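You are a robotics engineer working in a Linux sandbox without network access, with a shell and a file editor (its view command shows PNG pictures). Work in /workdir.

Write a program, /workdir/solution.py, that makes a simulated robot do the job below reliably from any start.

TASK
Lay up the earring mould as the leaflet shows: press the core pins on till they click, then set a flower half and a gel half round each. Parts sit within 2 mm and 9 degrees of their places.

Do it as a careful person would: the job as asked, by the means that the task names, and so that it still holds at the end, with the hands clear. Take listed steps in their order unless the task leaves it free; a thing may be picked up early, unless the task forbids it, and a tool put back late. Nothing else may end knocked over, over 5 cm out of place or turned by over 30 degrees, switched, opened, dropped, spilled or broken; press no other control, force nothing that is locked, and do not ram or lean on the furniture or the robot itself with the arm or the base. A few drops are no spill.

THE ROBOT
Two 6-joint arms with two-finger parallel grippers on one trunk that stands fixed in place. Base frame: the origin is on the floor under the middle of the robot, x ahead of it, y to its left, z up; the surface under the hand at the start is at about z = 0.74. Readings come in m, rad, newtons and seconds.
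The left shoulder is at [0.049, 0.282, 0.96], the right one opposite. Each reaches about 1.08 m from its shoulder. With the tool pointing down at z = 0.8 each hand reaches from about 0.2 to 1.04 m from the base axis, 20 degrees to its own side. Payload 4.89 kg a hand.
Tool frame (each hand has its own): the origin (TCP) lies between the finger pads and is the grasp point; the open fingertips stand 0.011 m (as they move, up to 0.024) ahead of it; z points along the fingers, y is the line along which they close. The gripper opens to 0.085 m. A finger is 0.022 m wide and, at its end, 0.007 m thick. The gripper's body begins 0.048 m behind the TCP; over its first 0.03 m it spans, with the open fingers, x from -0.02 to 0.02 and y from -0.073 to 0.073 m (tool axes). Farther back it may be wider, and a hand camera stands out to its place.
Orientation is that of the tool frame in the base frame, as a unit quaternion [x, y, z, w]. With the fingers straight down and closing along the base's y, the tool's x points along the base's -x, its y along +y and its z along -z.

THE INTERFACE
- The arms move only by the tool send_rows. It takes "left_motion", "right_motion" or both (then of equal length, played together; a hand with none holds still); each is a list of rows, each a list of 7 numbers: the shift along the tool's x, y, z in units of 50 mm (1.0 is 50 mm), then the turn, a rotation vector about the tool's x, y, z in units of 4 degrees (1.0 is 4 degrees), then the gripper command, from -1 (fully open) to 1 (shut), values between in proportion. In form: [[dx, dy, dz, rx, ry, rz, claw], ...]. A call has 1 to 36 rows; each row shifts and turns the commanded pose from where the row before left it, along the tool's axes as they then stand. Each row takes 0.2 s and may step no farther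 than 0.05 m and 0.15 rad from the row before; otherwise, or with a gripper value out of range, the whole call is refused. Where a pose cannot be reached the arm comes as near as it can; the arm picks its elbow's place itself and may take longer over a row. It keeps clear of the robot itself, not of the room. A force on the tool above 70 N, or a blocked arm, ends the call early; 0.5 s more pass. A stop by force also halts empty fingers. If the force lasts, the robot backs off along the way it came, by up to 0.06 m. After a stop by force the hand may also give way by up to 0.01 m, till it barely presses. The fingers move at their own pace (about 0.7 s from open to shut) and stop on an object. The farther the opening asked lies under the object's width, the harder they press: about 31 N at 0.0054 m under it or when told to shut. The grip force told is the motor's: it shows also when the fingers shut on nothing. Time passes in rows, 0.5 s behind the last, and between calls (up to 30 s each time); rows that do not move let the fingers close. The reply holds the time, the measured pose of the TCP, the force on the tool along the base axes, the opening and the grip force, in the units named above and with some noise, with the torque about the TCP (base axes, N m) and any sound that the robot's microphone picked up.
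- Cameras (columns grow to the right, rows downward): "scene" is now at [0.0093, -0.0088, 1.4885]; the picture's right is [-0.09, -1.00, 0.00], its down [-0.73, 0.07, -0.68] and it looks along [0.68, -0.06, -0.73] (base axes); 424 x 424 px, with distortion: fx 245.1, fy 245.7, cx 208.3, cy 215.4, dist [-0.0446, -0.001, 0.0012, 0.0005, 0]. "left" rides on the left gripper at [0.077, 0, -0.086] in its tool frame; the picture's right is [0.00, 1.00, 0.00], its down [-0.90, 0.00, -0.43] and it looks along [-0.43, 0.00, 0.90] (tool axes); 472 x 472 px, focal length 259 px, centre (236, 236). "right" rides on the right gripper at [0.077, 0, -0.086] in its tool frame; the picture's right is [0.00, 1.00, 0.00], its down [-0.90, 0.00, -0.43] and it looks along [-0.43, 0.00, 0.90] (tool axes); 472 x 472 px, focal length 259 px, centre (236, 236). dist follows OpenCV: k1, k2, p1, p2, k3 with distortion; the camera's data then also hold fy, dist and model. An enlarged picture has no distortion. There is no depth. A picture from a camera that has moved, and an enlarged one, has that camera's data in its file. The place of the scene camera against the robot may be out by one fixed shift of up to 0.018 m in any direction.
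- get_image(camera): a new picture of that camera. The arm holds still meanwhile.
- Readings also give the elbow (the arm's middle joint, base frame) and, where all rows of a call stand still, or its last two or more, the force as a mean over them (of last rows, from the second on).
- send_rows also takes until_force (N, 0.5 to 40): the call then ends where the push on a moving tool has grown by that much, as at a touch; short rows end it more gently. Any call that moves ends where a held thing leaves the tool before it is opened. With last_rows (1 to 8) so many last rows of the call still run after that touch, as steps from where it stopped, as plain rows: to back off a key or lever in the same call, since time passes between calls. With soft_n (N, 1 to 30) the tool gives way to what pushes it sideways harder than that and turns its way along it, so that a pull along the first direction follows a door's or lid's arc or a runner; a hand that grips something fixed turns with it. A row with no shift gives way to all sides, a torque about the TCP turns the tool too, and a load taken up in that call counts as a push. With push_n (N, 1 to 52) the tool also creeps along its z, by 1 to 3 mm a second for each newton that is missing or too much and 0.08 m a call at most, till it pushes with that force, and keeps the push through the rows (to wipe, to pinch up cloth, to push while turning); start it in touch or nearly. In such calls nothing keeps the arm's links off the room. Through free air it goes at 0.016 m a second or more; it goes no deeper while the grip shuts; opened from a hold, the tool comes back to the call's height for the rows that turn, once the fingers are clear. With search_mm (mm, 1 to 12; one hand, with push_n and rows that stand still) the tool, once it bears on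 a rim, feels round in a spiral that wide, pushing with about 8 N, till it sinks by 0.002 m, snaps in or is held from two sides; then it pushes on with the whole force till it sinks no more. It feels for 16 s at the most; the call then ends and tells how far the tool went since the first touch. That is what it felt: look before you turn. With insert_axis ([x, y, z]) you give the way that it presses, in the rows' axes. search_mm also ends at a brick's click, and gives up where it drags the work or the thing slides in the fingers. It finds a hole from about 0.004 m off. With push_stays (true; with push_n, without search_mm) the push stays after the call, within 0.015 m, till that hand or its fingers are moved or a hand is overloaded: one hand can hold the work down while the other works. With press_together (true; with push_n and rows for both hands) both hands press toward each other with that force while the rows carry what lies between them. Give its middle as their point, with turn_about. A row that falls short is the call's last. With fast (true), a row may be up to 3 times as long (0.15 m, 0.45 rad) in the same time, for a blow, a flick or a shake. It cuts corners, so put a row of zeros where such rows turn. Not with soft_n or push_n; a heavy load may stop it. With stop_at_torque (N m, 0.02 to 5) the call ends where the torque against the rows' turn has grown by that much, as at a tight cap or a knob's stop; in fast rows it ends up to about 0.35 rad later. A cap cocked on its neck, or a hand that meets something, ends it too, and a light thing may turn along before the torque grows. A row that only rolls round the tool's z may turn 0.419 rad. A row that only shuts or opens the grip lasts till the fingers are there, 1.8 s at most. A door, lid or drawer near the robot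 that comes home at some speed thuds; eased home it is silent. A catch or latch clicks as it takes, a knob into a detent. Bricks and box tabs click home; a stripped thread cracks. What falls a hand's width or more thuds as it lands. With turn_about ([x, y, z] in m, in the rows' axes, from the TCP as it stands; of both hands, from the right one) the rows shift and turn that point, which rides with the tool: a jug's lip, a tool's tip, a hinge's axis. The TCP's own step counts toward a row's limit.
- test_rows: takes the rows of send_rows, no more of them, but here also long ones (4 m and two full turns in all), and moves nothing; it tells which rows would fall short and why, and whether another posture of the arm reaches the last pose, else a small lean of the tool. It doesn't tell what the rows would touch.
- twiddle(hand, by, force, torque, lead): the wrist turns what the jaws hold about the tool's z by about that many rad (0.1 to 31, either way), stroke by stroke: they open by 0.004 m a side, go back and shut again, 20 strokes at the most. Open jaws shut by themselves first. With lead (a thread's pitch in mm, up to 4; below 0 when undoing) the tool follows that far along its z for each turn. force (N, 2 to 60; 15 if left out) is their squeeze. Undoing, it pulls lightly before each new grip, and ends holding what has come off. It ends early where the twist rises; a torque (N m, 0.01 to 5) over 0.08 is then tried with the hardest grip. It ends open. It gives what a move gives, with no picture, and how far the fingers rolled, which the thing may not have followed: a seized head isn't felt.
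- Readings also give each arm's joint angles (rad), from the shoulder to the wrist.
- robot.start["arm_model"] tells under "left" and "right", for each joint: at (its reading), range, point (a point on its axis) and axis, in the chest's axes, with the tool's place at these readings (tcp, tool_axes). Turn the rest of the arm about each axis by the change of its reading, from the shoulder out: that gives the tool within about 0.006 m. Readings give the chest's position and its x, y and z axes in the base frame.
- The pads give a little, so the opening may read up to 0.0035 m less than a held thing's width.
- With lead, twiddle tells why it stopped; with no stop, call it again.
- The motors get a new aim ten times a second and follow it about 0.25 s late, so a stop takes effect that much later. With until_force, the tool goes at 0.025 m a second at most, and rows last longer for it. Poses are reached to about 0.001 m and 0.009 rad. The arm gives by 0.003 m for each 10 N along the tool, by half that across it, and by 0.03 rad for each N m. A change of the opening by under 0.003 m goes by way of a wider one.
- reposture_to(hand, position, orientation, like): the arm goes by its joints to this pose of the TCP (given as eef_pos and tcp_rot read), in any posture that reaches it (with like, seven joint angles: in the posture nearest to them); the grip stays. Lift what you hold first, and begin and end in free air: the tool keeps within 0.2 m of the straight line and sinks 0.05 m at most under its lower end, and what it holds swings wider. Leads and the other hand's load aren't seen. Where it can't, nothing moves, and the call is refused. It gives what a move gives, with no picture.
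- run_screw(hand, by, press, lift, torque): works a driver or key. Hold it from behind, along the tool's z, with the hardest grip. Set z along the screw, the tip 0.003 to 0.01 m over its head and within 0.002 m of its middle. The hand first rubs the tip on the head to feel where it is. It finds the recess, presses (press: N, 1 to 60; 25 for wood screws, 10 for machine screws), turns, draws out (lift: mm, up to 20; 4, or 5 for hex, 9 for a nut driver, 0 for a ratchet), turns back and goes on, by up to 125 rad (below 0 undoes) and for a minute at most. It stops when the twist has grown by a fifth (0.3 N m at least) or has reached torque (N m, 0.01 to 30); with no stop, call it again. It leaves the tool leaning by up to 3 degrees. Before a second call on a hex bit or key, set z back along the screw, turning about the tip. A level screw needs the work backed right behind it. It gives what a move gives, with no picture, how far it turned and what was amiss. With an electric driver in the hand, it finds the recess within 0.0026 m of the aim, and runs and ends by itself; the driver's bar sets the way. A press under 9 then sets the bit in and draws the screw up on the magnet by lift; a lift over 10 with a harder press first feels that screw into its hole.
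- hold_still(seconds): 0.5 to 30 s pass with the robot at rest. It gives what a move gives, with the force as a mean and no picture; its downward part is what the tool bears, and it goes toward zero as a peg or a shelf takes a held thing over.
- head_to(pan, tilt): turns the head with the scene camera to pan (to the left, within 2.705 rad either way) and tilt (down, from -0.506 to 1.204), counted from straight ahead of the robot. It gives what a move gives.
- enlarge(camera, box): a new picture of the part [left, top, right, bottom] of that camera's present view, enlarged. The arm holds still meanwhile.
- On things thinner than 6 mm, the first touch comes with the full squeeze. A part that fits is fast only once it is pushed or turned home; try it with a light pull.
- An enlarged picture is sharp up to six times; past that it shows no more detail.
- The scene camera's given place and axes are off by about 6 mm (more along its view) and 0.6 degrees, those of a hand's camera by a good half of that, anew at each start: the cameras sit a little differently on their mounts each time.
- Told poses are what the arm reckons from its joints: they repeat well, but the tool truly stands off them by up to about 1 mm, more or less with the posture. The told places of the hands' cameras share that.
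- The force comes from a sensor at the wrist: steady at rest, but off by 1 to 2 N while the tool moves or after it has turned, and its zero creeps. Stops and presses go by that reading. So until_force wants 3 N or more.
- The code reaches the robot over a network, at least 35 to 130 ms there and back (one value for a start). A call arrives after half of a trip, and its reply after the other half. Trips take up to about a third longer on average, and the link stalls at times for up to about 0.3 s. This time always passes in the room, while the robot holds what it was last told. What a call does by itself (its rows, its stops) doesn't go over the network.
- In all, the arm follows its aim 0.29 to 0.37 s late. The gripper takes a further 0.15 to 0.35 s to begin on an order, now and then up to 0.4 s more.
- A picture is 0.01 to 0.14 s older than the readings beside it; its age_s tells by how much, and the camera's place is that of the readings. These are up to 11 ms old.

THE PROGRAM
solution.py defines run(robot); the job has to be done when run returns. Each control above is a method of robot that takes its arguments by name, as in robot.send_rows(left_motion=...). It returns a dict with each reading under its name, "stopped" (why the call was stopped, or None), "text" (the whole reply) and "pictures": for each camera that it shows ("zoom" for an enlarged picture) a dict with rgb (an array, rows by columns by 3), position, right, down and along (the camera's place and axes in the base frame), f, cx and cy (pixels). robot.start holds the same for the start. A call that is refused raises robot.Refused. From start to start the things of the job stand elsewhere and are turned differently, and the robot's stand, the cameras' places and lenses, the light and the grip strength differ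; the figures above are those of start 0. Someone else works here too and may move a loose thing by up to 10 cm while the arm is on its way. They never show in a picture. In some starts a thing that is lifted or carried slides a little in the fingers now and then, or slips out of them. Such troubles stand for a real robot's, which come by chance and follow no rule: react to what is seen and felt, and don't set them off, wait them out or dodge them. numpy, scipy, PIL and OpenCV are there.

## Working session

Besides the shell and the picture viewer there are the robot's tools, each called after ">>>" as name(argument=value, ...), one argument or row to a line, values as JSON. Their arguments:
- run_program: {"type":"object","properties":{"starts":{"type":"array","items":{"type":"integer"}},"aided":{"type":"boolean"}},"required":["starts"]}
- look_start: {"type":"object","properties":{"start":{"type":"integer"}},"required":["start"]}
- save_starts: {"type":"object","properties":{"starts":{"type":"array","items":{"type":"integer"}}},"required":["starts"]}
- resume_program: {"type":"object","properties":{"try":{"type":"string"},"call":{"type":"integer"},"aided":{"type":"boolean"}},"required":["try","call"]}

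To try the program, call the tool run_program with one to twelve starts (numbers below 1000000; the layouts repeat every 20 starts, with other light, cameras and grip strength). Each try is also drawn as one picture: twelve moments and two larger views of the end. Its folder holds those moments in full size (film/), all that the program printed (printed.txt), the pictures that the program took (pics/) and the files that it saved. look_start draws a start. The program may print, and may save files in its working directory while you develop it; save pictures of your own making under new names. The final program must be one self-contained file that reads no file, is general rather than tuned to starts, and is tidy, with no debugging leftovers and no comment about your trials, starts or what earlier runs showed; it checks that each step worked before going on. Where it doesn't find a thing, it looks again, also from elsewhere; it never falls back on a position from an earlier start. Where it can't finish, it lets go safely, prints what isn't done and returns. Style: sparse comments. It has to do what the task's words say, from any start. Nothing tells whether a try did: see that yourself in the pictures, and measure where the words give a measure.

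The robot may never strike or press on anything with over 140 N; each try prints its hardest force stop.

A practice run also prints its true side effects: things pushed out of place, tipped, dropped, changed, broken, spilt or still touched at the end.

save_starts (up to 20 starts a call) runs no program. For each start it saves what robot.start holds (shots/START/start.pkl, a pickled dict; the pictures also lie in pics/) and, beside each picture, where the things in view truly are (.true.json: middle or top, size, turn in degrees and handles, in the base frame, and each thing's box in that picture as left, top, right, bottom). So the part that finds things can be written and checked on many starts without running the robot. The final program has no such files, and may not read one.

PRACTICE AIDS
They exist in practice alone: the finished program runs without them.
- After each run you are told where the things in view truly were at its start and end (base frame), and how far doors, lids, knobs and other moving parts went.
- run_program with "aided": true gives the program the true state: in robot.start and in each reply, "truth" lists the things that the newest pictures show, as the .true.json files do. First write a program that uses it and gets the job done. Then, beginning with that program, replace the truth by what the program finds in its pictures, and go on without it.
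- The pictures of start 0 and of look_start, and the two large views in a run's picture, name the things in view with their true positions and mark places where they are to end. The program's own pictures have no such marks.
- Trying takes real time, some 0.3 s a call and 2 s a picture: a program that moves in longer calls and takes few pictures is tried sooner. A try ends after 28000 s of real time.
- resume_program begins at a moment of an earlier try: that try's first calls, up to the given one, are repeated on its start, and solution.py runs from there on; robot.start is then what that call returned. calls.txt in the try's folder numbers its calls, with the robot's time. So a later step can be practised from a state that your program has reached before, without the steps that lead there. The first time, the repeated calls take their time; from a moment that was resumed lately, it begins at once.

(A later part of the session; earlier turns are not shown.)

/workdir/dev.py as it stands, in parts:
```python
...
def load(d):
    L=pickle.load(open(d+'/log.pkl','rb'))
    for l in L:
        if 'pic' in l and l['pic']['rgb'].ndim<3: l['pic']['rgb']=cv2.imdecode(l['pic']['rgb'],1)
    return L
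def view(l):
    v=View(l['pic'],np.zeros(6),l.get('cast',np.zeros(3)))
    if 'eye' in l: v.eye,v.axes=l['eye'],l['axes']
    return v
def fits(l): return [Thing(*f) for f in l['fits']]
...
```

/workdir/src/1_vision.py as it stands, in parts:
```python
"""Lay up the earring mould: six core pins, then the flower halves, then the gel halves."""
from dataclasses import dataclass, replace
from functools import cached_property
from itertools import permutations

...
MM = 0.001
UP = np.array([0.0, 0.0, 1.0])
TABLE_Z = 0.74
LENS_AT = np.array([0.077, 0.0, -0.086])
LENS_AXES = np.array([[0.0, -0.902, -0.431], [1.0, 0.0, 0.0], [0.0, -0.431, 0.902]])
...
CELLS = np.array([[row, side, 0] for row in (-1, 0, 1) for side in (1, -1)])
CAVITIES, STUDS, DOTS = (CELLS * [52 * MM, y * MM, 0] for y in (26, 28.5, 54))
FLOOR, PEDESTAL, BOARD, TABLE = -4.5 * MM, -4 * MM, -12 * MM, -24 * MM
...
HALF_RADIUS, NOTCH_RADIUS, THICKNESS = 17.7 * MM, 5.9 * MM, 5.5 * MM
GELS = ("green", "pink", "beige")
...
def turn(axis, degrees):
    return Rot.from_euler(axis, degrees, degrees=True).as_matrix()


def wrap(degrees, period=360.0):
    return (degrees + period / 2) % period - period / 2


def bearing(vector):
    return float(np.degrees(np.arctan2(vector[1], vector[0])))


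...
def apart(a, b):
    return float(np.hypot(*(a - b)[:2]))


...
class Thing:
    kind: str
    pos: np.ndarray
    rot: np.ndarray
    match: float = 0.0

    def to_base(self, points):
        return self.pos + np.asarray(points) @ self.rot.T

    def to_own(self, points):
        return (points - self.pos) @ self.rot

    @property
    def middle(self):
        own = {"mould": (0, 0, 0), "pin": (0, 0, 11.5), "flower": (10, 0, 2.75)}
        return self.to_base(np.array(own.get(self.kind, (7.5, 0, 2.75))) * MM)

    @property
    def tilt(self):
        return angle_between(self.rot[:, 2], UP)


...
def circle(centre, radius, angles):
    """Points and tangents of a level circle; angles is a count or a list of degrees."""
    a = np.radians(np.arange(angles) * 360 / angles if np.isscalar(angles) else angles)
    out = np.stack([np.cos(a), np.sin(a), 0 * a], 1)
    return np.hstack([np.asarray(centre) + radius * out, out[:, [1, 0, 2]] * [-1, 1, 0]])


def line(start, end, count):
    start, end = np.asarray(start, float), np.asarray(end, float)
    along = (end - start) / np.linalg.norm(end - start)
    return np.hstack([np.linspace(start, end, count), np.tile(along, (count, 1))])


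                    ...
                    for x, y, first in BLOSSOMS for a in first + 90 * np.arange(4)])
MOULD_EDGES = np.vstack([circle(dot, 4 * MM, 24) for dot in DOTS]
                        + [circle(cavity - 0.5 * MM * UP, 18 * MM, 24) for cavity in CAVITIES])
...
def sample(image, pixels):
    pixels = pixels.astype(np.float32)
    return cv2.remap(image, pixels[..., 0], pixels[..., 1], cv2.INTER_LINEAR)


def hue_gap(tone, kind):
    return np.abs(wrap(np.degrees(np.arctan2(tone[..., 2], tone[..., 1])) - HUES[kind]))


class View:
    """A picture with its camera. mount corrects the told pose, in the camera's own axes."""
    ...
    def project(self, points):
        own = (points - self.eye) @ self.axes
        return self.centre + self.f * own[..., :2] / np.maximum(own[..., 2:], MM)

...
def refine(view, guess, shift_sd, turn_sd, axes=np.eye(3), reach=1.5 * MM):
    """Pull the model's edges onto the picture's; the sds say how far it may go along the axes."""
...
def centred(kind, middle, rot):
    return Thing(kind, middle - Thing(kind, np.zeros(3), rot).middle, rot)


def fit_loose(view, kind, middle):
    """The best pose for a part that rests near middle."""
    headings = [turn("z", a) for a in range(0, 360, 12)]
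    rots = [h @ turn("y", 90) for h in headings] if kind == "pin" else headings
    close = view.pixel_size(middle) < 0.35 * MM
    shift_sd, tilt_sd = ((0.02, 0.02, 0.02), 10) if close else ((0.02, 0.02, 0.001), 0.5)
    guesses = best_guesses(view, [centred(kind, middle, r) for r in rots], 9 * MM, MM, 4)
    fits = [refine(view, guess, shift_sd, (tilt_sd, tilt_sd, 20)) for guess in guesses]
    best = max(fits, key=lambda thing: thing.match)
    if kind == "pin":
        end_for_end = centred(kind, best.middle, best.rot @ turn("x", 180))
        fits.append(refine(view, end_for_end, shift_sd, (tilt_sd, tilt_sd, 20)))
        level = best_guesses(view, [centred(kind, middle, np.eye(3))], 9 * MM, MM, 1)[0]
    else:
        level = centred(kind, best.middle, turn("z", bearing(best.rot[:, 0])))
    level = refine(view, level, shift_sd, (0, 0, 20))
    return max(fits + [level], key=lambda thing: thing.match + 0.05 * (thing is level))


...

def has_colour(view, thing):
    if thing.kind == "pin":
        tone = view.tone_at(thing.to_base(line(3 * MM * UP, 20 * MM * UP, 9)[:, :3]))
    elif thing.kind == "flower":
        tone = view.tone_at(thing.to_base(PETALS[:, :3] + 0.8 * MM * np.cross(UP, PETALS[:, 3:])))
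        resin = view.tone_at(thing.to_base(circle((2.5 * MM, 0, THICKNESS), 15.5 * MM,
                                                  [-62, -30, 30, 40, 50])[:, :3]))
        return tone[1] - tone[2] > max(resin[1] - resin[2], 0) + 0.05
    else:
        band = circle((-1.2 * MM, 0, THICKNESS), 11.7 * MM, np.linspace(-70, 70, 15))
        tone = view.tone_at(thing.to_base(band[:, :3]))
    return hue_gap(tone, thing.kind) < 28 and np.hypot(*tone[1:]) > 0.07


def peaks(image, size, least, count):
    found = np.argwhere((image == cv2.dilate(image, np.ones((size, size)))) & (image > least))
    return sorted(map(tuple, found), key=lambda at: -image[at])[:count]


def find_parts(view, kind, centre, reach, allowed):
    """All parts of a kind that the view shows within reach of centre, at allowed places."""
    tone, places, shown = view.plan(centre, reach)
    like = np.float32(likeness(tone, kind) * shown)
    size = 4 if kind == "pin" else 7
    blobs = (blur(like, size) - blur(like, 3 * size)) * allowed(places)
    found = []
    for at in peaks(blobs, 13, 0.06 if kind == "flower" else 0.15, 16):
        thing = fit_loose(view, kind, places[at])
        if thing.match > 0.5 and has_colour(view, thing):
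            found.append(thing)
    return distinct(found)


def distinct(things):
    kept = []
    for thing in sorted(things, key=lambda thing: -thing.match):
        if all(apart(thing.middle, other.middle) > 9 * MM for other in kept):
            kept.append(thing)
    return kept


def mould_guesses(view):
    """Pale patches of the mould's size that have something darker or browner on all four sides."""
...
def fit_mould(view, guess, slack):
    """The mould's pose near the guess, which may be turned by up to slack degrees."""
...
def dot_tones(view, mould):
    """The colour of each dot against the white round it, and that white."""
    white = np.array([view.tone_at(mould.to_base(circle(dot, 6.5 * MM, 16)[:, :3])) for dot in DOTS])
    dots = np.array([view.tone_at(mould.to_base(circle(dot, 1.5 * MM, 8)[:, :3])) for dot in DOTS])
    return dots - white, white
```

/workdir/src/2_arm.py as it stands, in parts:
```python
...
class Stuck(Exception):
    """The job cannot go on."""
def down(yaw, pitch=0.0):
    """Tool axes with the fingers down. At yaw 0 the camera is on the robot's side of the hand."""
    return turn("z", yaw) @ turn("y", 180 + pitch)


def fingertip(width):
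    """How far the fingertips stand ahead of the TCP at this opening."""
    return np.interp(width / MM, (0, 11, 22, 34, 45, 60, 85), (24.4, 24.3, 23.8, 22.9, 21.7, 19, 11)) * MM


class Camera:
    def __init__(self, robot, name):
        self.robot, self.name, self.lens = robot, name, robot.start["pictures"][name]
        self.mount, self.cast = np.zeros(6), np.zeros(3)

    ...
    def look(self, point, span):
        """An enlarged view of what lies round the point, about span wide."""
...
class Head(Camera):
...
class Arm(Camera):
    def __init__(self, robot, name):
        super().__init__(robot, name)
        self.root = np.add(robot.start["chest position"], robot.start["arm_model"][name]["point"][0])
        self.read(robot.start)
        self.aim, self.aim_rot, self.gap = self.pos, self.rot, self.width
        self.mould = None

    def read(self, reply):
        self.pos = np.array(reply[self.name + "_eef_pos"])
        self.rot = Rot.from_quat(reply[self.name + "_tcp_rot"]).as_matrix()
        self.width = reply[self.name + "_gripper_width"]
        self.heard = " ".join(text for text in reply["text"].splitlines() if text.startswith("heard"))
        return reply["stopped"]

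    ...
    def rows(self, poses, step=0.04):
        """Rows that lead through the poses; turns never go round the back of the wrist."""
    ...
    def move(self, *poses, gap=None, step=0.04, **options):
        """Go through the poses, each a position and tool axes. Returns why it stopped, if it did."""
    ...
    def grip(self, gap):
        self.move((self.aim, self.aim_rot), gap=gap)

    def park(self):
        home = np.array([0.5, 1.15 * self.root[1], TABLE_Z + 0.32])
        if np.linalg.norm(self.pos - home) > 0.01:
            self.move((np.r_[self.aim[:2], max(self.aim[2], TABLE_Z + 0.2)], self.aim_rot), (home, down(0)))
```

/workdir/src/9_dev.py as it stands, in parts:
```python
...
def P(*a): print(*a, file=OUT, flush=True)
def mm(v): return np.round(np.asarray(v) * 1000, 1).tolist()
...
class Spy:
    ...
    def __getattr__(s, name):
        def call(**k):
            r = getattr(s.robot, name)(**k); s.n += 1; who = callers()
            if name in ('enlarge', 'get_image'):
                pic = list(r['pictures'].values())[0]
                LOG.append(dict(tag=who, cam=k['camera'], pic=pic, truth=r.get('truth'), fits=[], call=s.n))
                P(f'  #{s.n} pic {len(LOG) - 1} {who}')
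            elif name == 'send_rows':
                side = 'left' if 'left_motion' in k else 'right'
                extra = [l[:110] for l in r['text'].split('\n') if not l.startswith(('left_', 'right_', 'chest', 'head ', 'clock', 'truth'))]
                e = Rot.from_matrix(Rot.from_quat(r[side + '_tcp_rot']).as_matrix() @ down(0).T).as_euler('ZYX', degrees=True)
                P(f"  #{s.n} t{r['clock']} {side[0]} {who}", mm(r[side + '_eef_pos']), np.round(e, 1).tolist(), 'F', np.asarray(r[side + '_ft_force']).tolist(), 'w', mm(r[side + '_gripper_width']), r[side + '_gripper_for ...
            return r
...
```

View /workdir/m.png

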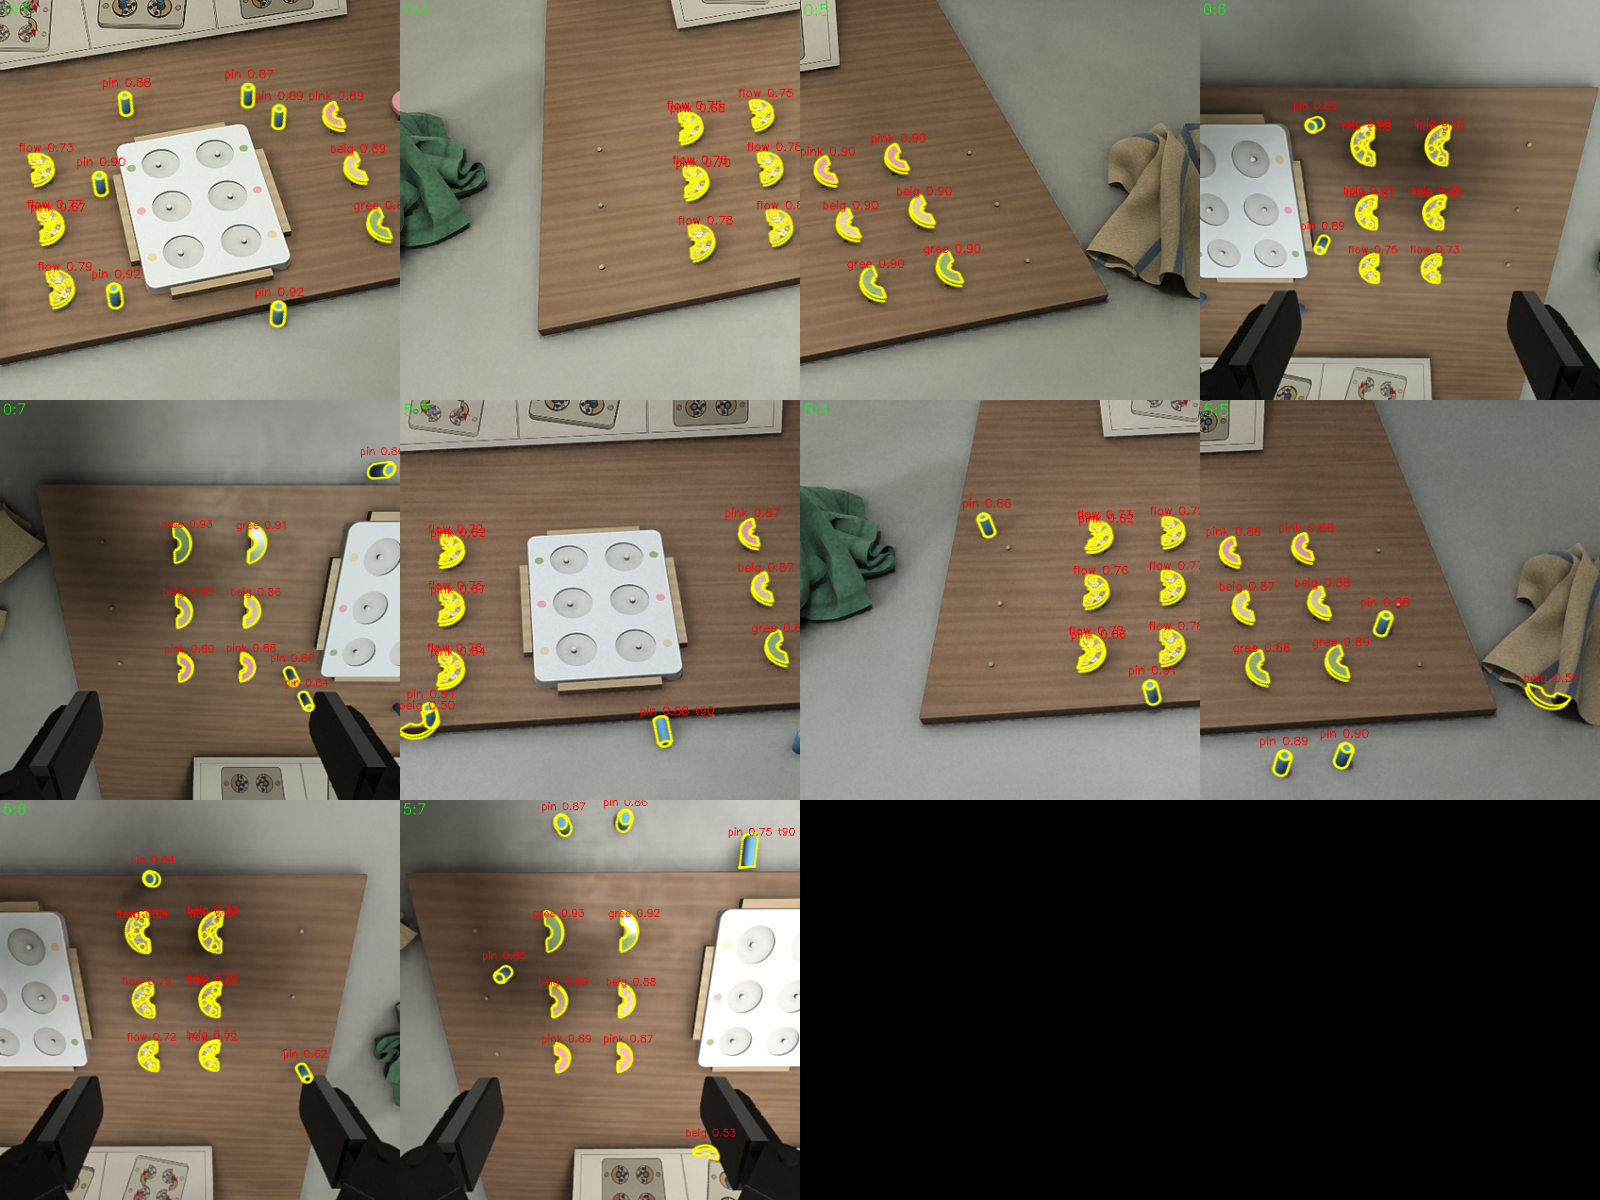

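```bash
cd /workdir && cat > t3.py <<'E'
exec(open('dev.py').read())
Ms=pickle.load(open('Ms.pkl','rb'));rows={}
FACE=np.vstack([circle((-1.2*MM,0,THICKNESS),r*MM,np.linspace(-70,70,15)) for r in (9.5,11.7,14)])[:,:3]
for d in sorted(glob.glob('runs/011*')):
    M=np.array(Ms[int(d.split('start')[-1])])
    for l in load(d)[3:]:
        v=view(l)
        for t in fits(l):
            r=(t.middle[:2]-M[:2])*1000;true='none'
            for x,g in zip((-65,3,71),('green','beige','pink')):
                for y in (135,205,-147,-217):
                    if np.hypot(r[0]-x,r[1]-y)<33: true='flower' if y>0 else g
            if t.kind=='pin': true='?'
            tone=sample(v.tone,v.project(t.to_base(FACE))[None])[0]
            ro=tone[:,1]-tone[:,2]
            rows.setdefault((t.kind,true,l['cam']),[]).append([t.match,np.ptp(np.percentile(ro,[10,90])),np.mean((hue_gap(tone,t.kind)<28)&(np.hypot(tone[:,1],tone[:,2])>.07)) if t.kind in GELS else 0,np.abs(np.diff(tone[:,0].reshape(3,15))).mean(),np.abs(np.diff(ro.reshape(3,15))).mean()])
for k in sorted(rows): print(k,len(rows[k]),*np.round(np.percentile(rows[k],[0,10,90,100],axis=0).T,3).tolist())
E
python t3.py
```

```text
('beige', 'beige', 'right') 20 [0.797, 0.818, 0.89, 0.897] [0.01, 0.01, 0.03, 0.042] [1.0, 1.0, 1.0, 1.0] [0.009, 0.011, 0.015, 0.016] [0.003, 0.003, 0.009, 0.009]
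('beige', 'beige', 'scene') 30 [0.837, 0.853, 0.887, 0.898] [0.006, 0.008, 0.019, 0.024] [1.0, 1.0, 1.0, 1.0] [0.002, 0.003, 0.012, 0.012] [0.002, 0.003, 0.006, 0.007]
('beige', 'flower', 'right') 29 [0.611, 0.641, 0.762, 0.77] [0.253, 0.27, 0.381, 0.452] [0.267, 0.351, 0.627, 0.689] [0.066, 0.08, 0.143, 0.205] [0.061, 0.068, 0.113, 0.135]
('beige', 'none', 'right') 2 [0.504, 0.507, 0.527, 0.53] [0.007, 0.008, 0.016, 0.016] [1.0, 1.0, 1.0, 1.0] [0.017, 0.018, 0.029, 0.031] [0.002, 0.002, 0.005, 0.005]
('beige', 'none', 'scene') 8 [0.503, 0.514, 0.544, 0.545] [0.053, 0.056, 0.114, 0.201] [0.533, 0.533, 0.953, 1.0] [0.039, 0.041, 0.137, 0.159] [0.009, 0.009, 0.024, 0.027]
('flower', 'flower', 'right') 60 [0.67, 0.706, 0.868, 0.912] [0.238, 0.267, 0.431, 0.512] [0.0, 0.0, 0.0, 0.0] [0.081, 0.099, 0.177, 0.247] [0.064, 0.078, 0.135, 0.176]
('flower', 'flower', 'scene') 90 [0.678, 0.713, 0.782, 0.798] [0.284, 0.309, 0.506, 0.562] [0.0, 0.0, 0.0, 0.0] [0.093, 0.105, 0.171, 0.183] [0.071, 0.085, 0.157, 0.173]
('green', 'green', 'right') 13 [0.878, 0.893, 0.926, 0.929] [0.018, 0.026, 0.336, 0.543] [0.533, 0.573, 1.0, 1.0] [0.012, 0.014, 0.033, 0.04] [0.006, 0.007, 0.027, 0.041]
('green', 'green', 'scene') 30 [0.856, 0.87, 0.903, 0.915] [0.021, 0.024, 0.033, 0.04] [1.0, 1.0, 1.0, 1.0] [0.002, 0.004, 0.017, 0.017] [0.005, 0.007, 0.011, 0.012]
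('pin', '?', 'right') 56 [0.507, 0.814, 0.908, 0.922] [0.012, 0.026, 0.212, 0.227] [0.0, 0.0, 0.0, 0.0] [0.013, 0.023, 0.089, 0.175] [0.004, 0.01, 0.037, 0.04]
('pin', '?', 'scene') 74 [0.588, 0.85, 0.912, 0.939] [0.131, 0.152, 0.214, 0.225] [0.0, 0.0, 0.0, 0.0] [0.033, 0.045, 0.252, 0.415] [0.022, 0.026, 0.036, 0.044]
('pink', 'flower', 'scene') 42 [0.615, 0.624, 0.685, 0.703] [0.351, 0.386, 0.533, 0.583] [0.422, 0.467, 0.533, 0.578] [0.098, 0.101, 0.136, 0.152] [0.078, 0.093, 0.14, 0.155]
('pink', 'pink', 'right') 20 [0.84, 0.85, 0.882, 0.891] [0.016, 0.022, 0.035, 0.037] [1.0, 1.0, 1.0, 1.0] [0.002, 0.004, 0.012, 0.017] [0.004, 0.004, 0.009, 0.012]
('pink', 'pink', 'scene') 35 [0.631, 0.8, 0.9, 0.905] [0.022, 0.026, 0.038, 0.387] [0.844, 1.0, 1.0, 1.0] [0.002, 0.003, 0.06, 0.388] [0.005, 0.006, 0.011, 0.035]
```

```bash
cd /workdir && python - <<'E'
import re
p='src/1_vision.py';s=open(p).read()
a=s.index('def has_colour');b=s.index('def peaks')
s=s[:a]+'''def has_colour(view, thing):
    """Pins and gel halves are plain in their colour, flower halves mottled."""
    spots = line(3 * MM * UP, 20 * MM * UP, 9)[None] if thing.kind == "pin" else FACE
    tones = sample(view.tone, view.project(thing.to_base(spots[..., :3])))
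    mottled = np.abs(np.diff(tones[..., 1] - tones[..., 2])).mean() > 0.05
    if thing.kind == "flower":
        return mottled
    right = (hue_gap(tones, thing.kind) < 28) & (np.hypot(tones[..., 1], tones[..., 2]) > 0.07)
    return right.mean() > 0.4 and (thing.kind == "pin" or not mottled)


'''+s[b:]
s=s.replace('MOULD_EDGES = ','''FACE = np.array([circle((-1.2 * MM, 0, THICKNESS), r * MM, np.linspace(-70, 70, 15))
                 for r in (9.5, 11.7, 14)])
MOULD_EDGES = ''',1)
s=s.replace('thing.match > 0.5 and','thing.match > 0.56 and')
s=s.replace('''    @property
    def middle(self):''','''    def carry(self, thing):
        """A thing given in this one's frame, in the base frame."""
        return replace(thing, pos=self.to_base(thing.pos), rot=self.rot @ thing.rot)

    def relate(self, thing):
        """A thing given in the base frame, in this one's."""
        return replace(thing, pos=self.to_own(thing.pos), rot=self.rot.T @ thing.rot)

    @property
    def heading(self):
        return bearing(self.rot[:, 0])

    @property
    def middle(self):''')
s=s.replace('from itertools import permutations','from itertools import permutations, product')
s=s.replace('turn("z", bearing(best.rot[:, 0]))','turn("z", best.heading)')
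s+='''

def fit_held(view, part, tool_axes):
    """A part in the fingers: at the height where it was gripped, unless it has plainly slid."""
    still = refine(view, part, (MM, 0.3 * MM, 0), (0, 0, 3), tool_axes)
    slid = [refine(view, part, (5 * MM, 0.3 * MM, 5 * MM), (3, 12, 5), tool_axes, reach * MM)
            for reach in (1.5, 3, 5)]
    return max(slid + [still], key=lambda thing: thing.match + 0.04 * (thing is still))


def fit_seated(view, place):
    """What lies in a place: level on the cavity's floor, unless it is plainly not."""
    level = refine(view, place, (MM, MM, 0), (0, 0, 4))
    cocked = [refine(view, replace(place, pos=place.pos + dz * MM * UP), 3 * MM, 8, reach=2 * MM)
              for dz in (1, 4)]
    return max(cocked + [level], key=lambda thing: thing.match + 0.05 * (thing is level))
'''
open(p,'w').write(s)

p='src/2_arm.py';s=open(p).read()
s=s.replace("self.mount, self.cast = np.zeros(6), np.zeros(3)","self.mount, self.cast, self.mould = np.zeros(6), np.zeros(3), None")
s=s.replace("        self.mould = None\n","        self.held = None\n")
a=s.index('    def park')
s=s[:a]+'''    def travel(self, pos, rot, gap=None):
        """Rise to the higher of the two ends, cross over and come down."""
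        top = max(self.aim[2], pos[2])
        route = [(np.r_[self.aim[:2], top], self.aim_rot)] * bool(top > self.aim[2] + MM)
        route += [(np.r_[pos[:2], top], rot)] * bool(top > pos[2] + MM)
        return self.move(*route, (pos, rot), gap=gap)

    def lower(self, pos, force=4):
        """Move on to pos, or till something is touched."""
        return self.move((pos, self.aim_rot), step=2 * MM, until_force=force)

    def face(self, point, distance, rot):
        axes = rot @ LENS_AXES
        self.travel(point - distance * (axes[:, 2] - 0.25 * axes[:, 1]) - rot @ LENS_AT, rot, gap=0.085)

    def park(self):
        home = np.array([0.5, 1.15 * self.root[1], TABLE_Z + 0.32])
        if np.linalg.norm(self.pos - home) > 0.01:
            self.travel(home, down(0))

    @property
    def tool(self):
        return Thing("tool", self.pos, self.rot)

    def pose_for(self, goal):
        """The tool's pose that brings the held part to the goal."""
        rot = goal.rot @ self.held.rot.T
        return goal.pos - rot @ self.held.pos, rot
'''
open(p,'w').write(s)
E
cat > src/3_job.py <<'E'


# ---------------------------------------------------------------- the job

STEPS = {"pin": ("pin",), "flower": ("flower",), "gel": GELS}
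KINDS = ("pin", "flower", *GELS)
HOVER, CARRY = 38 * MM, 27 * MM
REACH, YAW_LIMIT = 0.92, 115
# The board, the stops and the mould in the mould's frame: front, back, half width, top.
BLOCKS = ((-0.116, 0.416, 0.351, BOARD), (-0.094, 0.094, 0.045, PEDESTAL),
          (-0.06, 0.06, 0.074, PEDESTAL), (-0.085, 0.085, 0.065, 0.0))


class Mishap(Exception):
    """A step went wrong in a way that another try can mend."""


def yaw_of(rot):
    return wrap(bearing(rot[:, 1]) - 90)


def grid(xs, ys):
    return np.stack(np.meshgrid(xs, ys, [0.0]), -1).reshape(-1, 3)


def grips(part):
    """Ways to take a part: where the fingertips go, the tool's axes, the opening and a penalty."""
    if part.kind != "pin":
        frame = part.rot if part.tilt < 25 else turn("z", yaw_of(part.rot))
        tips = part.to_base((3 * MM, 0, 1.7 * MM))
        return [(tips, frame @ down(yaw), gap * MM, cost + (46 - gap) / 10)
                for yaw, cost in ((180, 0), (0, 0.3)) for gap in (46, 40)]
    if abs(part.tilt - 90) > 70:
        return [(part.middle - MM * UP, down(yaw), 22 * MM, abs(yaw) / 100) for yaw in range(-105, 106, 15)]
    heading, tips = bearing(part.rot[:, 2]), part.middle - 4 * MM * UP
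    return [(tips + down(heading + yaw)[:, 0] * shift * MM, down(heading + yaw), gap * MM,
             cost + abs(shift) / 12)
            for yaw, gap, cost in ((0, 20, 0), (180, 20, 0), (90, 31, 1.5), (-90, 31, 1.5))
            for shift in range(-12, 13, 3) if not cost or abs(shift) < 10]


class Job:
    def __init__(self, robot):
        self.head = Head(robot, "scene")
        self.arms = [Arm(robot, name) for name in ("right", "left")]
        self.arm = self.mould = self.colours = None
        self.parts, self.pedestals, self.done = [], [], set()
        self.searches = 0

    def place(self, step, cell):
        """Where a step's part belongs: flowers on the inner side of the pin, gels by their dot."""
        side = CELLS[cell][1] * (1 if step == "gel" else -1)
        kind = self.colours[cell] if step == "gel" else step
        return self.mould.carry(Thing(kind, STUDS[cell] + FLOOR * UP, turn("z", 90 * side)))

    def undone(self):
        return [key for key in product(STEPS, range(len(CELLS))) if key not in self.done]

    # ------------------------------------------------------------ finding things

    def find_mould(self):
        for spot in ((0.65, 0), (0.55, -0.35), (0.55, 0.35)):
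            for guess in mould_guesses(self.head.face(np.r_[spot, TABLE_Z])):
                self.head.face(guess.pos)
                view = self.head.look(guess.pos, 0.32)
                mould = fit_mould(view, (mould_guesses(view) or [guess])[0], 6)
                if mould.match > 0.55:
                    self.head.cast = np.median(dot_tones(view, mould)[1], 0) * (0, 1, 1)
                    return replace(mould, rot=turn("z", mould.heading))
        raise Stuck("the mould is not in sight")

    def loose_parts(self, view, mould, centre, reach, kinds=KINDS):
        """The parts in a view that are not laid up yet; mould is where that camera has it."""
        def off_leaflet(places):
            own = mould.to_own(places)
            return (own[..., 0] < 0.21) | (np.abs(own[..., 1]) > 0.25)

        found = distinct([part for kind in kinds
                          for part in find_parts(view, kind, centre, reach, off_leaflet)])
        found = [self.mould.carry(mould.relate(part)) for part in found]
        for place in (self.place(*key) for key in self.done):
            found = [part for part in found if (part.kind == "pin") != (place.kind == "pin")
                     or apart(part.middle, place.middle) > 10 * MM]
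        return found

    def survey(self, wide=False):
        """List the loose parts with the scene camera."""
        for arm in self.arms:
            arm.park()
        seen = self.find_mould()
        if not self.head.mould or apart(seen.pos, self.head.mould.pos) > 0.01:
            self.head.mould = self.mould = seen
            for arm in self.arms:
                arm.mould = None
        tiles = grid((0, -0.3), (0, 0.29, -0.29, 0.55, -0.55)) if wide else grid([0], (0, 0.29, -0.29))
        self.parts = distinct([part for centre in seen.to_base(tiles)
                               for part in self.loose_parts(self.head.look(centre, 0.36), seen, centre, 0.24)])

    def sweep(self, kinds, yaw):
        """Look for parts from above, with the hand cameras."""
        for own in grid((0.08, -0.14), (0, -0.27, 0.27)):
            self.use(min(self.arms, key=lambda arm: apart(arm.root, self.mould.to_base(own))))
            centre = self.mould.to_base(own)
            self.arm.face(centre, 0.28, down(yaw))
            found = self.loose_parts(self.arm.look(centre, 0.36), self.mould, centre, 0.2, kinds)
            self.parts = distinct(self.parts + found)
            if found:
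                return

    def search(self, kinds):
        self.searches += 1
        if self.searches > 5:
            raise Stuck(f"no loose part of the kind {' or '.join(sorted(kinds))} is to be found")
        if self.searches in (1, 3):
            self.survey(wide=self.searches > 1)
        else:
            self.sweep(kinds, {2: 0, 4: 50, 5: -50}[self.searches])

    def calibrate(self, arm):
        """Find the mould and the hand camera's mount together, from four sides, and read the dots."""
        views, fits, guess = [], [], self.mould
        for yaw, pitch in ((-90, 0), (0, 25), (0, -15), (90, 0), (45, 10), (-45, 10), (0, 0)):
            if len(views) < 4:
                arm.face(guess.pos, 0.2, down(yaw, pitch))
                view = arm.look(guess.pos, 0.22)
                fit = fit_mould(view, guess, 2)
                if fit.match > 0.55:
                    views, fits = views + [view], fits + [fit]
        if len(views) < 4:
            raise Stuck(f"the {arm.name} hand's camera does not make out the mould")
        pixels = [view.project(fit.to_base(DOTS)) for view, fit in zip(views, fits)]

        def misfit(x):
            dots = x[6:9] + DOTS @ turn("z", np.degrees(x[9])).T
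            return np.ravel([View(view.picture, x, 0).project(dots) - at for view, at in zip(views, pixels)])

        start = np.r_[arm.mount, guess.pos, np.radians(guess.heading)]
        x = least_squares(misfit, start, loss="soft_l1", f_scale=0.5, x_scale=MM).x
        arm.mount, arm.mould = x[:6], Thing("mould", x[6:9], turn("z", np.degrees(x[9])))
        dots, white = np.median([dot_tones(view, fit) for view, fit in zip(views, fits)], axis=0)
        arm.cast = arm.cast + np.median(white, axis=0) * (0, 1, 1)
        self.colours = self.colours or min(
            permutations(GELS * 2), key=lambda kinds: sum(map(hue_gap, dots, kinds)))

    def use(self, arm):
        for other in self.arms:
            if other is not arm:
                other.park()
        if not arm.mould:
            self.calibrate(arm)
        self.arm, self.mould = arm, arm.mould

    def inspect(self, part, span):
        """The loose part of this kind that is now nearest to where the part was."""
        view = self.arm.look(part.middle, span)
        found = self.loose_parts(view, self.mould, part.middle, 0.6 * span, [part.kind])
        if not found:
            return None
        seen = min(found, key=lambda other: apart(other.middle, part.middle))
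        levels = self.mould.pos[2] + np.array([TABLE, BOARD, PEDESTAL, 0])
        rise, ray = min(levels - seen.pos[2], key=abs), seen.middle - view.eye
        if seen.tilt < 1 and abs(rise) < 2.5 * MM:
            seen = replace(seen, pos=seen.pos + ray * rise / ray[2])
        return seen

    # ------------------------------------------------------------ taking and putting down

    def relief(self, points, skip=None):
        """The height of whatever stands at each point."""
        x, y, _ = self.mould.to_own(points).T
        height = np.full(len(points), TABLE)
        for front, back, half_width, top in BLOCKS:
            height[(x > front) & (x < back) & (np.abs(y) < half_width)] = top
        for spot in self.pedestals:
            height[np.hypot(x - spot[0], y - spot[1]) < 12 * MM] = PEDESTAL
        height += self.mould.pos[2]
        for thing in self.parts + [self.place(*key) for key in self.done]:
            if thing is skip or apart(thing.middle, points[0]) > 0.1:
                continue
            if thing.kind == "pin":
                spine, radius, over = line(4 * MM * UP, 18 * MM * UP, 3)[:, :3], 7.5 * MM, 5.5 * MM
            else:
                spine, radius, over = FACE[1, ::2, :3], (8 if thing.kind == "flower" else 6) * MM, 0
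            for spot in thing.to_base(spine):
                near = np.hypot(*(points - spot)[:, :2].T) < radius
                height[near] = np.maximum(height[near], spot[2] + over)
        return height

    def plan_grip(self, part):
        """The grip that gets deepest without meeting anything: fingertips, tool axes, opening."""
        rated = []
        for tips, rot, gap, cost in grips(part):
            if abs(yaw_of(rot)) > YAW_LIMIT:
                continue
            across = np.linspace(gap / 2 - 2 * MM, gap / 2 + 9 * MM, 5)
            soles = tips + grid(np.linspace(-12, 12, 9) * MM, np.r_[across, -across]) @ rot.T
            lift = max(0, (self.relief(soles, part) - soles[:, 2]).max() + 0.5 * MM)
            hand = self.mould.to_own(tips + grid((-0.02, 0.02, 0.07), (-0.06, 0.06)) @ rot.T)
            overhang = max(0, hand[:, 0].max() - 0.22, np.abs(hand[:, 1]).max() - 0.41)
            rated.append((cost + (lift + 0.1 * overhang) / MM, tips + lift * UP, rot, gap))
        return min(rated, key=lambda grip: grip[0])[1:]

    def over(self, tips, rot, gap):
        """The TCP's place with the fingertips clear above these."""
        return np.r_[tips[:2], self.mould.pos[2] + HOVER] - rot[:, 2] * fingertip(gap)

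    def locate(self, part):
        """Hover over a part till a close look finds it right under the hand."""
        for _ in range(4):
            tips, rot, gap = self.plan_grip(part)
            self.arm.travel(self.over(tips, rot, gap), rot, gap=max(gap, 36 * MM))
            close = self.inspect(part, 0.07)
            seen = close or self.inspect(part, 0.3)
            self.parts = [other for other in self.parts
                          if other is not part and not (seen and apart(other.middle, seen.middle) < 9 * MM)]
            if not seen:
                break
            self.parts.append(seen)
            if close and apart(seen.middle, part.middle) < 12 * MM \
                    and abs(yaw_of(self.plan_grip(seen)[1]) - yaw_of(rot)) < 35:
                return seen
            part = seen
        raise Mishap(f"the {part.kind} part is not where it was")

    def take(self, part, tips, rot, gap):
        arm = self.arm
        width = 35 * MM if part.kind != "pin" else 23 * MM if gap > 25 * MM else 11 * MM
        pos = tips - rot[:, 2] * fingertip(width)
        arm.travel(self.over(tips, rot, width), rot, gap=gap)
        if arm.move((pos, rot), step=5 * MM, until_force=5):
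            if arm.pos[2] > pos[2] + 2.5 * MM:
                raise Mishap("the fingers met something on the way down")
            arm.move((arm.pos + 0.5 * MM * UP, rot))
        arm.grip(0 if part.kind == "pin" else 31 * MM)
        if abs(arm.width - width) > 2 * MM:
            arm.grip(gap)
            raise Mishap(f"the fingers did not close on the {part.kind} part")
        if part.kind == "pin" and part.tilt < 1:
            part = replace(part, rot=turn("z", yaw_of(rot)))
        own = arm.tool.relate(part)
        arm.held = replace(own, pos=own.pos - own.middle * (0, 1, 0))
        self.parts = [other for other in self.parts if apart(other.middle, part.middle) > MM]

    def check_hold(self):
        arm = self.arm
        if arm.width < (9 if arm.held.kind == "pin" else 32.5) * MM:
            fallen, arm.held = arm.tool.carry(arm.held), None
            self.parts.append(centred(fallen.kind, np.r_[fallen.middle[:2], self.mould.pos[2]],
                                      turn("z", fallen.heading)))
            raise Mishap(f"the {fallen.kind} part slipped out of the fingers")

    def carry(self, pos, rot):
        """Bring the held part, clear of the pins, to above this pose of the tool."""
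        part = Thing("tool", pos, rot).carry(self.arm.held)
        lowest = min(part.pos[2], part.middle[2] - 3 * MM, (pos + rot[:, 2] * fingertip(self.arm.width))[2])
        stopped = self.arm.travel(pos + (self.mould.pos[2] + CARRY - lowest) * UP, rot)
        self.check_hold()
        if stopped:
            raise Mishap(f"the arm was {stopped}")

    def let_go(self):
        arm = self.arm
        if arm.held:
            arm.grip(arm.width + 7 * MM)
            arm.held = None
        height = self.mould.pos[2] + HOVER + fingertip(arm.width)
        if arm.aim[2] < height - 2 * MM:
            arm.move((np.r_[arm.aim[:2], height], arm.aim_rot))

    def free_spot(self):
        """A bare place on the table in front of the board."""
        spots = self.mould.to_base(grid([-0.21], np.linspace(-0.2, 0.3, 11)) + TABLE * UP)

        def rating(spot):
            room = min([apart(spot + (ahead, 0, 0), part.middle)
                        for part in self.parts for ahead in (0, 0.06)] + [0.1])
            return room - 0.05 * apart(spot, self.arm.pos)

        return max(spots, key=rating)

    def put_down(self, spot, rot):
        """Set the held part down on the spot, with the tool's axes as given."""
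        arm = self.arm
        pos = spot + 2 * MM * UP - rot @ arm.held.middle
        self.carry(pos, rot)
        arm.move((pos + 22 * MM * UP, rot))
        arm.lower(pos, force=3)
        self.check_hold()
        part = arm.tool.carry(arm.held)
        self.parts.append(part)
        self.let_go()
        return part

    def stand_up(self):
        """Lay the held pin down top away, take it again at a slant and swing it upright."""
        arm = self.arm
        heading = bearing(down(0) @ arm.held.rot[:, 2])
        pin = self.locate(self.put_down(self.free_spot(), down(np.clip(-heading, -YAW_LIMIT, YAW_LIMIT))))
        heading = bearing(pin.rot[:, 2])
        if abs(pin.tilt - 90) > 20 or abs(heading) > 40:
            return
        rot = down(heading, 52)
        corner = np.r_[pin.to_base(14 * MM * UP)[:2], self.mould.pos[2] + TABLE + MM]
        self.take(pin, corner + 11 * MM * rot[:, 0], rot, 22 * MM)
        self.put_down(np.r_[pin.middle[:2], self.mould.pos[2] + TABLE], down(heading, 52 - 90))

    # ------------------------------------------------------------ laying up

    def aim_at(self, step, cell):
        """Carry the part over its place and measure both; returns the tool's pose that seats it."""
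        arm = self.arm

        def seating():
            place = self.place(step, cell)
            return arm.pose_for(replace(place, rot=np.eye(3)) if step == "pin" else place)

        self.carry(*seating())
        part = arm.tool.carry(arm.held)
        view = arm.look((part.middle + self.place(step, cell).middle) / 2, 0.1)
        mould = refine(view, self.mould, (MM, MM, 0), (0, 0, 0.2))
        seen = fit_held(view, part, arm.rot)
        P('  mould', mm(mould.pos - self.mould.pos), round(mould.match, 2), 'held', mm(arm.tool.relate(seen).pos - arm.held.pos), Rot.from_matrix(arm.tool.relate(seen).rot @ arm.held.rot.T).as_rotvec(degrees=True), round(seen.match, 2))  # DEV
        self.mould = arm.mould = mould
        if step != "pin":
            if seen.match < 0.5 or seen.tilt > 15:
                raise Mishap(f"the {part.kind} part has slid in the fingers")
            arm.held = arm.tool.relate(seen)
        return seating()

    def press_pin(self, cell):
        arm = self.arm
        pos, rot = self.aim_at("pin", cell)
        arm.move((pos + 12 * MM * UP, rot))
        arm.lower(pos - 6 * MM * UP, force=8)
        self.check_hold()
        if not arm.clicked:
            arm.move((arm.aim, rot), push_n=15, search_mm=4)
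            self.check_hold()
        if not arm.clicked:
            raise Mishap("the pin did not click")

    def set_half(self, step, cell):
        """Lower the half beside the pin, slide its notch up to the pin and sink it into the cavity."""
        arm = self.arm
        pos, rot = self.aim_at(step, cell)
        aside = 3 * MM * self.place(step, cell).rot[:, 0]
        arm.move((np.r_[(pos + aside)[:2], arm.aim[2]], rot), (pos + aside + 10 * MM * UP, rot),
                 (pos + 8 * MM * UP, rot), step=6 * MM)
        self.check_hold()
        arm.lower(pos - MM * UP, force=3)
        P('  off', mm(arm.pos - pos))  # DEV
        if arm.pos[2] > pos[2] + 4.2 * MM:
            P('  HIGH')  # DEV

    def is_seated(self, view, step, cell):
        place = self.place(step, cell)
        seen = fit_seated(view, place)
        turned = 0 if step == "pin" else abs(wrap(seen.heading - place.heading))
        P('  seat', step, cell, mm(seen.middle - place.middle), round(turned, 1), round(seen.tilt, 1), round(seen.match, 2), has_colour(view, seen))  # DEV
        return (seen.match > 0.45 and np.linalg.norm(seen.middle - place.middle) < 1.3 * MM
                and max(seen.tilt, turned) < 5 and has_colour(view, seen))

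    def fill(self, step, cell, part):
        arm = self.arm
        part = self.locate(part)
        self.take(part, *self.plan_grip(part))
        self.searches = 0
        if step == "pin" and part.tilt > 20:
            return self.stand_up()
        if apart(arm.root, self.place(step, cell).pos) > REACH:
            return self.put_down(self.free_spot(), arm.aim_rot)
        if step == "pin":
            self.press_pin(cell)
        else:
            self.set_half(step, cell)
        self.let_go()
        place = self.place(step, cell)
        if not self.is_seated(arm.look(place.middle, 0.06), step, cell):
            P('  NOT SEATED')  # DEV
        self.done.add((step, cell))

    def choose(self, step, cells):
        """The part that is hardest to get to its place, with the arm and cell that suit it best."""
        def stretch(way):
            arm, part, cell = way
            far = max(apart(arm.root, part.middle), apart(arm.root, self.place(step, cell).pos), 0.86)
            return far + 0.02 * (arm is not (self.arm or self.arms[0]))

        ways = [[(arm, part, cell) for arm in self.arms for cell in cells
                 if self.place(step, cell).kind == part.kind] for part in self.parts]
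        best = [min(options, key=stretch) for options in ways if options]
        return max(best, default=None, key=lambda way: (
            way[1].tilt < 20, way[0] is not self.arms[0], stretch(way), way[1].match))

    def audit(self):
        """Look over the whole mould, and strike off what does not sit in its place."""
        self.use(min(self.arms, key=lambda arm: apart(arm.root, self.mould.pos)))
        self.arm.face(self.mould.pos, 0.2, down(0))
        view = self.arm.look(self.mould.pos, 0.16)
        self.mould = self.arm.mould = refine(view, self.mould, (MM, MM, 0), (0, 0, 0.2))
        P('  audit', [key for key in sorted(self.done) if not self.is_seated(view, *key)])  # DEV

    def lay_up(self):
        self.survey()
        self.pedestals = [self.mould.to_own(part.middle) for part in self.parts if part.kind != "pin"]
        self.use(min(self.arms, key=lambda arm: apart(arm.root, self.mould.pos)))
        for _ in range(45):
            if not self.undone():
                return
            step = self.undone()[0][0]
            cells = [cell for other, cell in self.undone() if other == step]
            way = self.choose(step, cells)
            if not way:
                self.search({self.place(step, cell).kind for cell in cells})
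                continue
            arm, part, cell = way
            self.use(arm)
            try:
                self.fill(step, cell, part)
            except Mishap as mishap:
                print(f"Trying again: {mishap}.")
                P('MISHAP', mishap)  # DEV
                self.clear_hand()
            if all((step, cell) in self.done for cell in cells):
                self.audit()
        raise Stuck("too many tries went wrong")

    def clear_hand(self):
        if self.arm.held:
            with suppress(Mishap):
                self.put_down(self.free_spot(), self.arm.aim_rot)
        self.let_go()


def run(robot):
    job = Job(robot)
    try:
        job.lay_up()
        print("The mould is laid up.")
    except (Stuck, robot.Refused) as reason:
        missing = ", ".join(f"{step} in cavity {cell + 1}" for step, cell in job.undone())
        print(f"Stopped: {reason}. Not done: {missing}.")
        if job.arm:
            job.clear_hand()
    for arm in job.arms:
        arm.park()
E
sed -i 's/^from dataclasses/from contextlib import suppress\nfrom dataclasses/' src/1_vision.py
python - <<'E'
p='/workdir/src/2_arm.py';s=open(p).read()
s=s.replace('''        self.heard = " ".join(text for text in reply["text"].splitlines() if text.startswith("heard"))
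''','''        self.clicked = bool(re.search("^heard:.*(snap|click)", reply["text"], re.MULTILINE))
''')
open(p,'w').write(s)
E
sed -i 's/^from contextlib import suppress/import re\nfrom contextlib import suppress/' src/1_vision.py
cat > build.sh <<'E'
#!/bin/bash
cd /workdir
if [ "$1" = dev ]; then cat src/[1-9]_*.py > solution.py; else cat src/[1-8]_*.py | grep -v '# DEV$' > solution.py; fi
python -m py_compile solution.py && wc -l solution.py
E
chmod +x build.sh; ./build.sh dev; sed -i "s/'left_', 'right_', 'chest'/'left', 'right', 'chest'/" src/9_dev.py; ./build.sh dev; python -m pyflakes solution.py 2>&1 | head
```

```text
1038 solution.py
1038 solution.py
python3.13: No module named pyflakes
```

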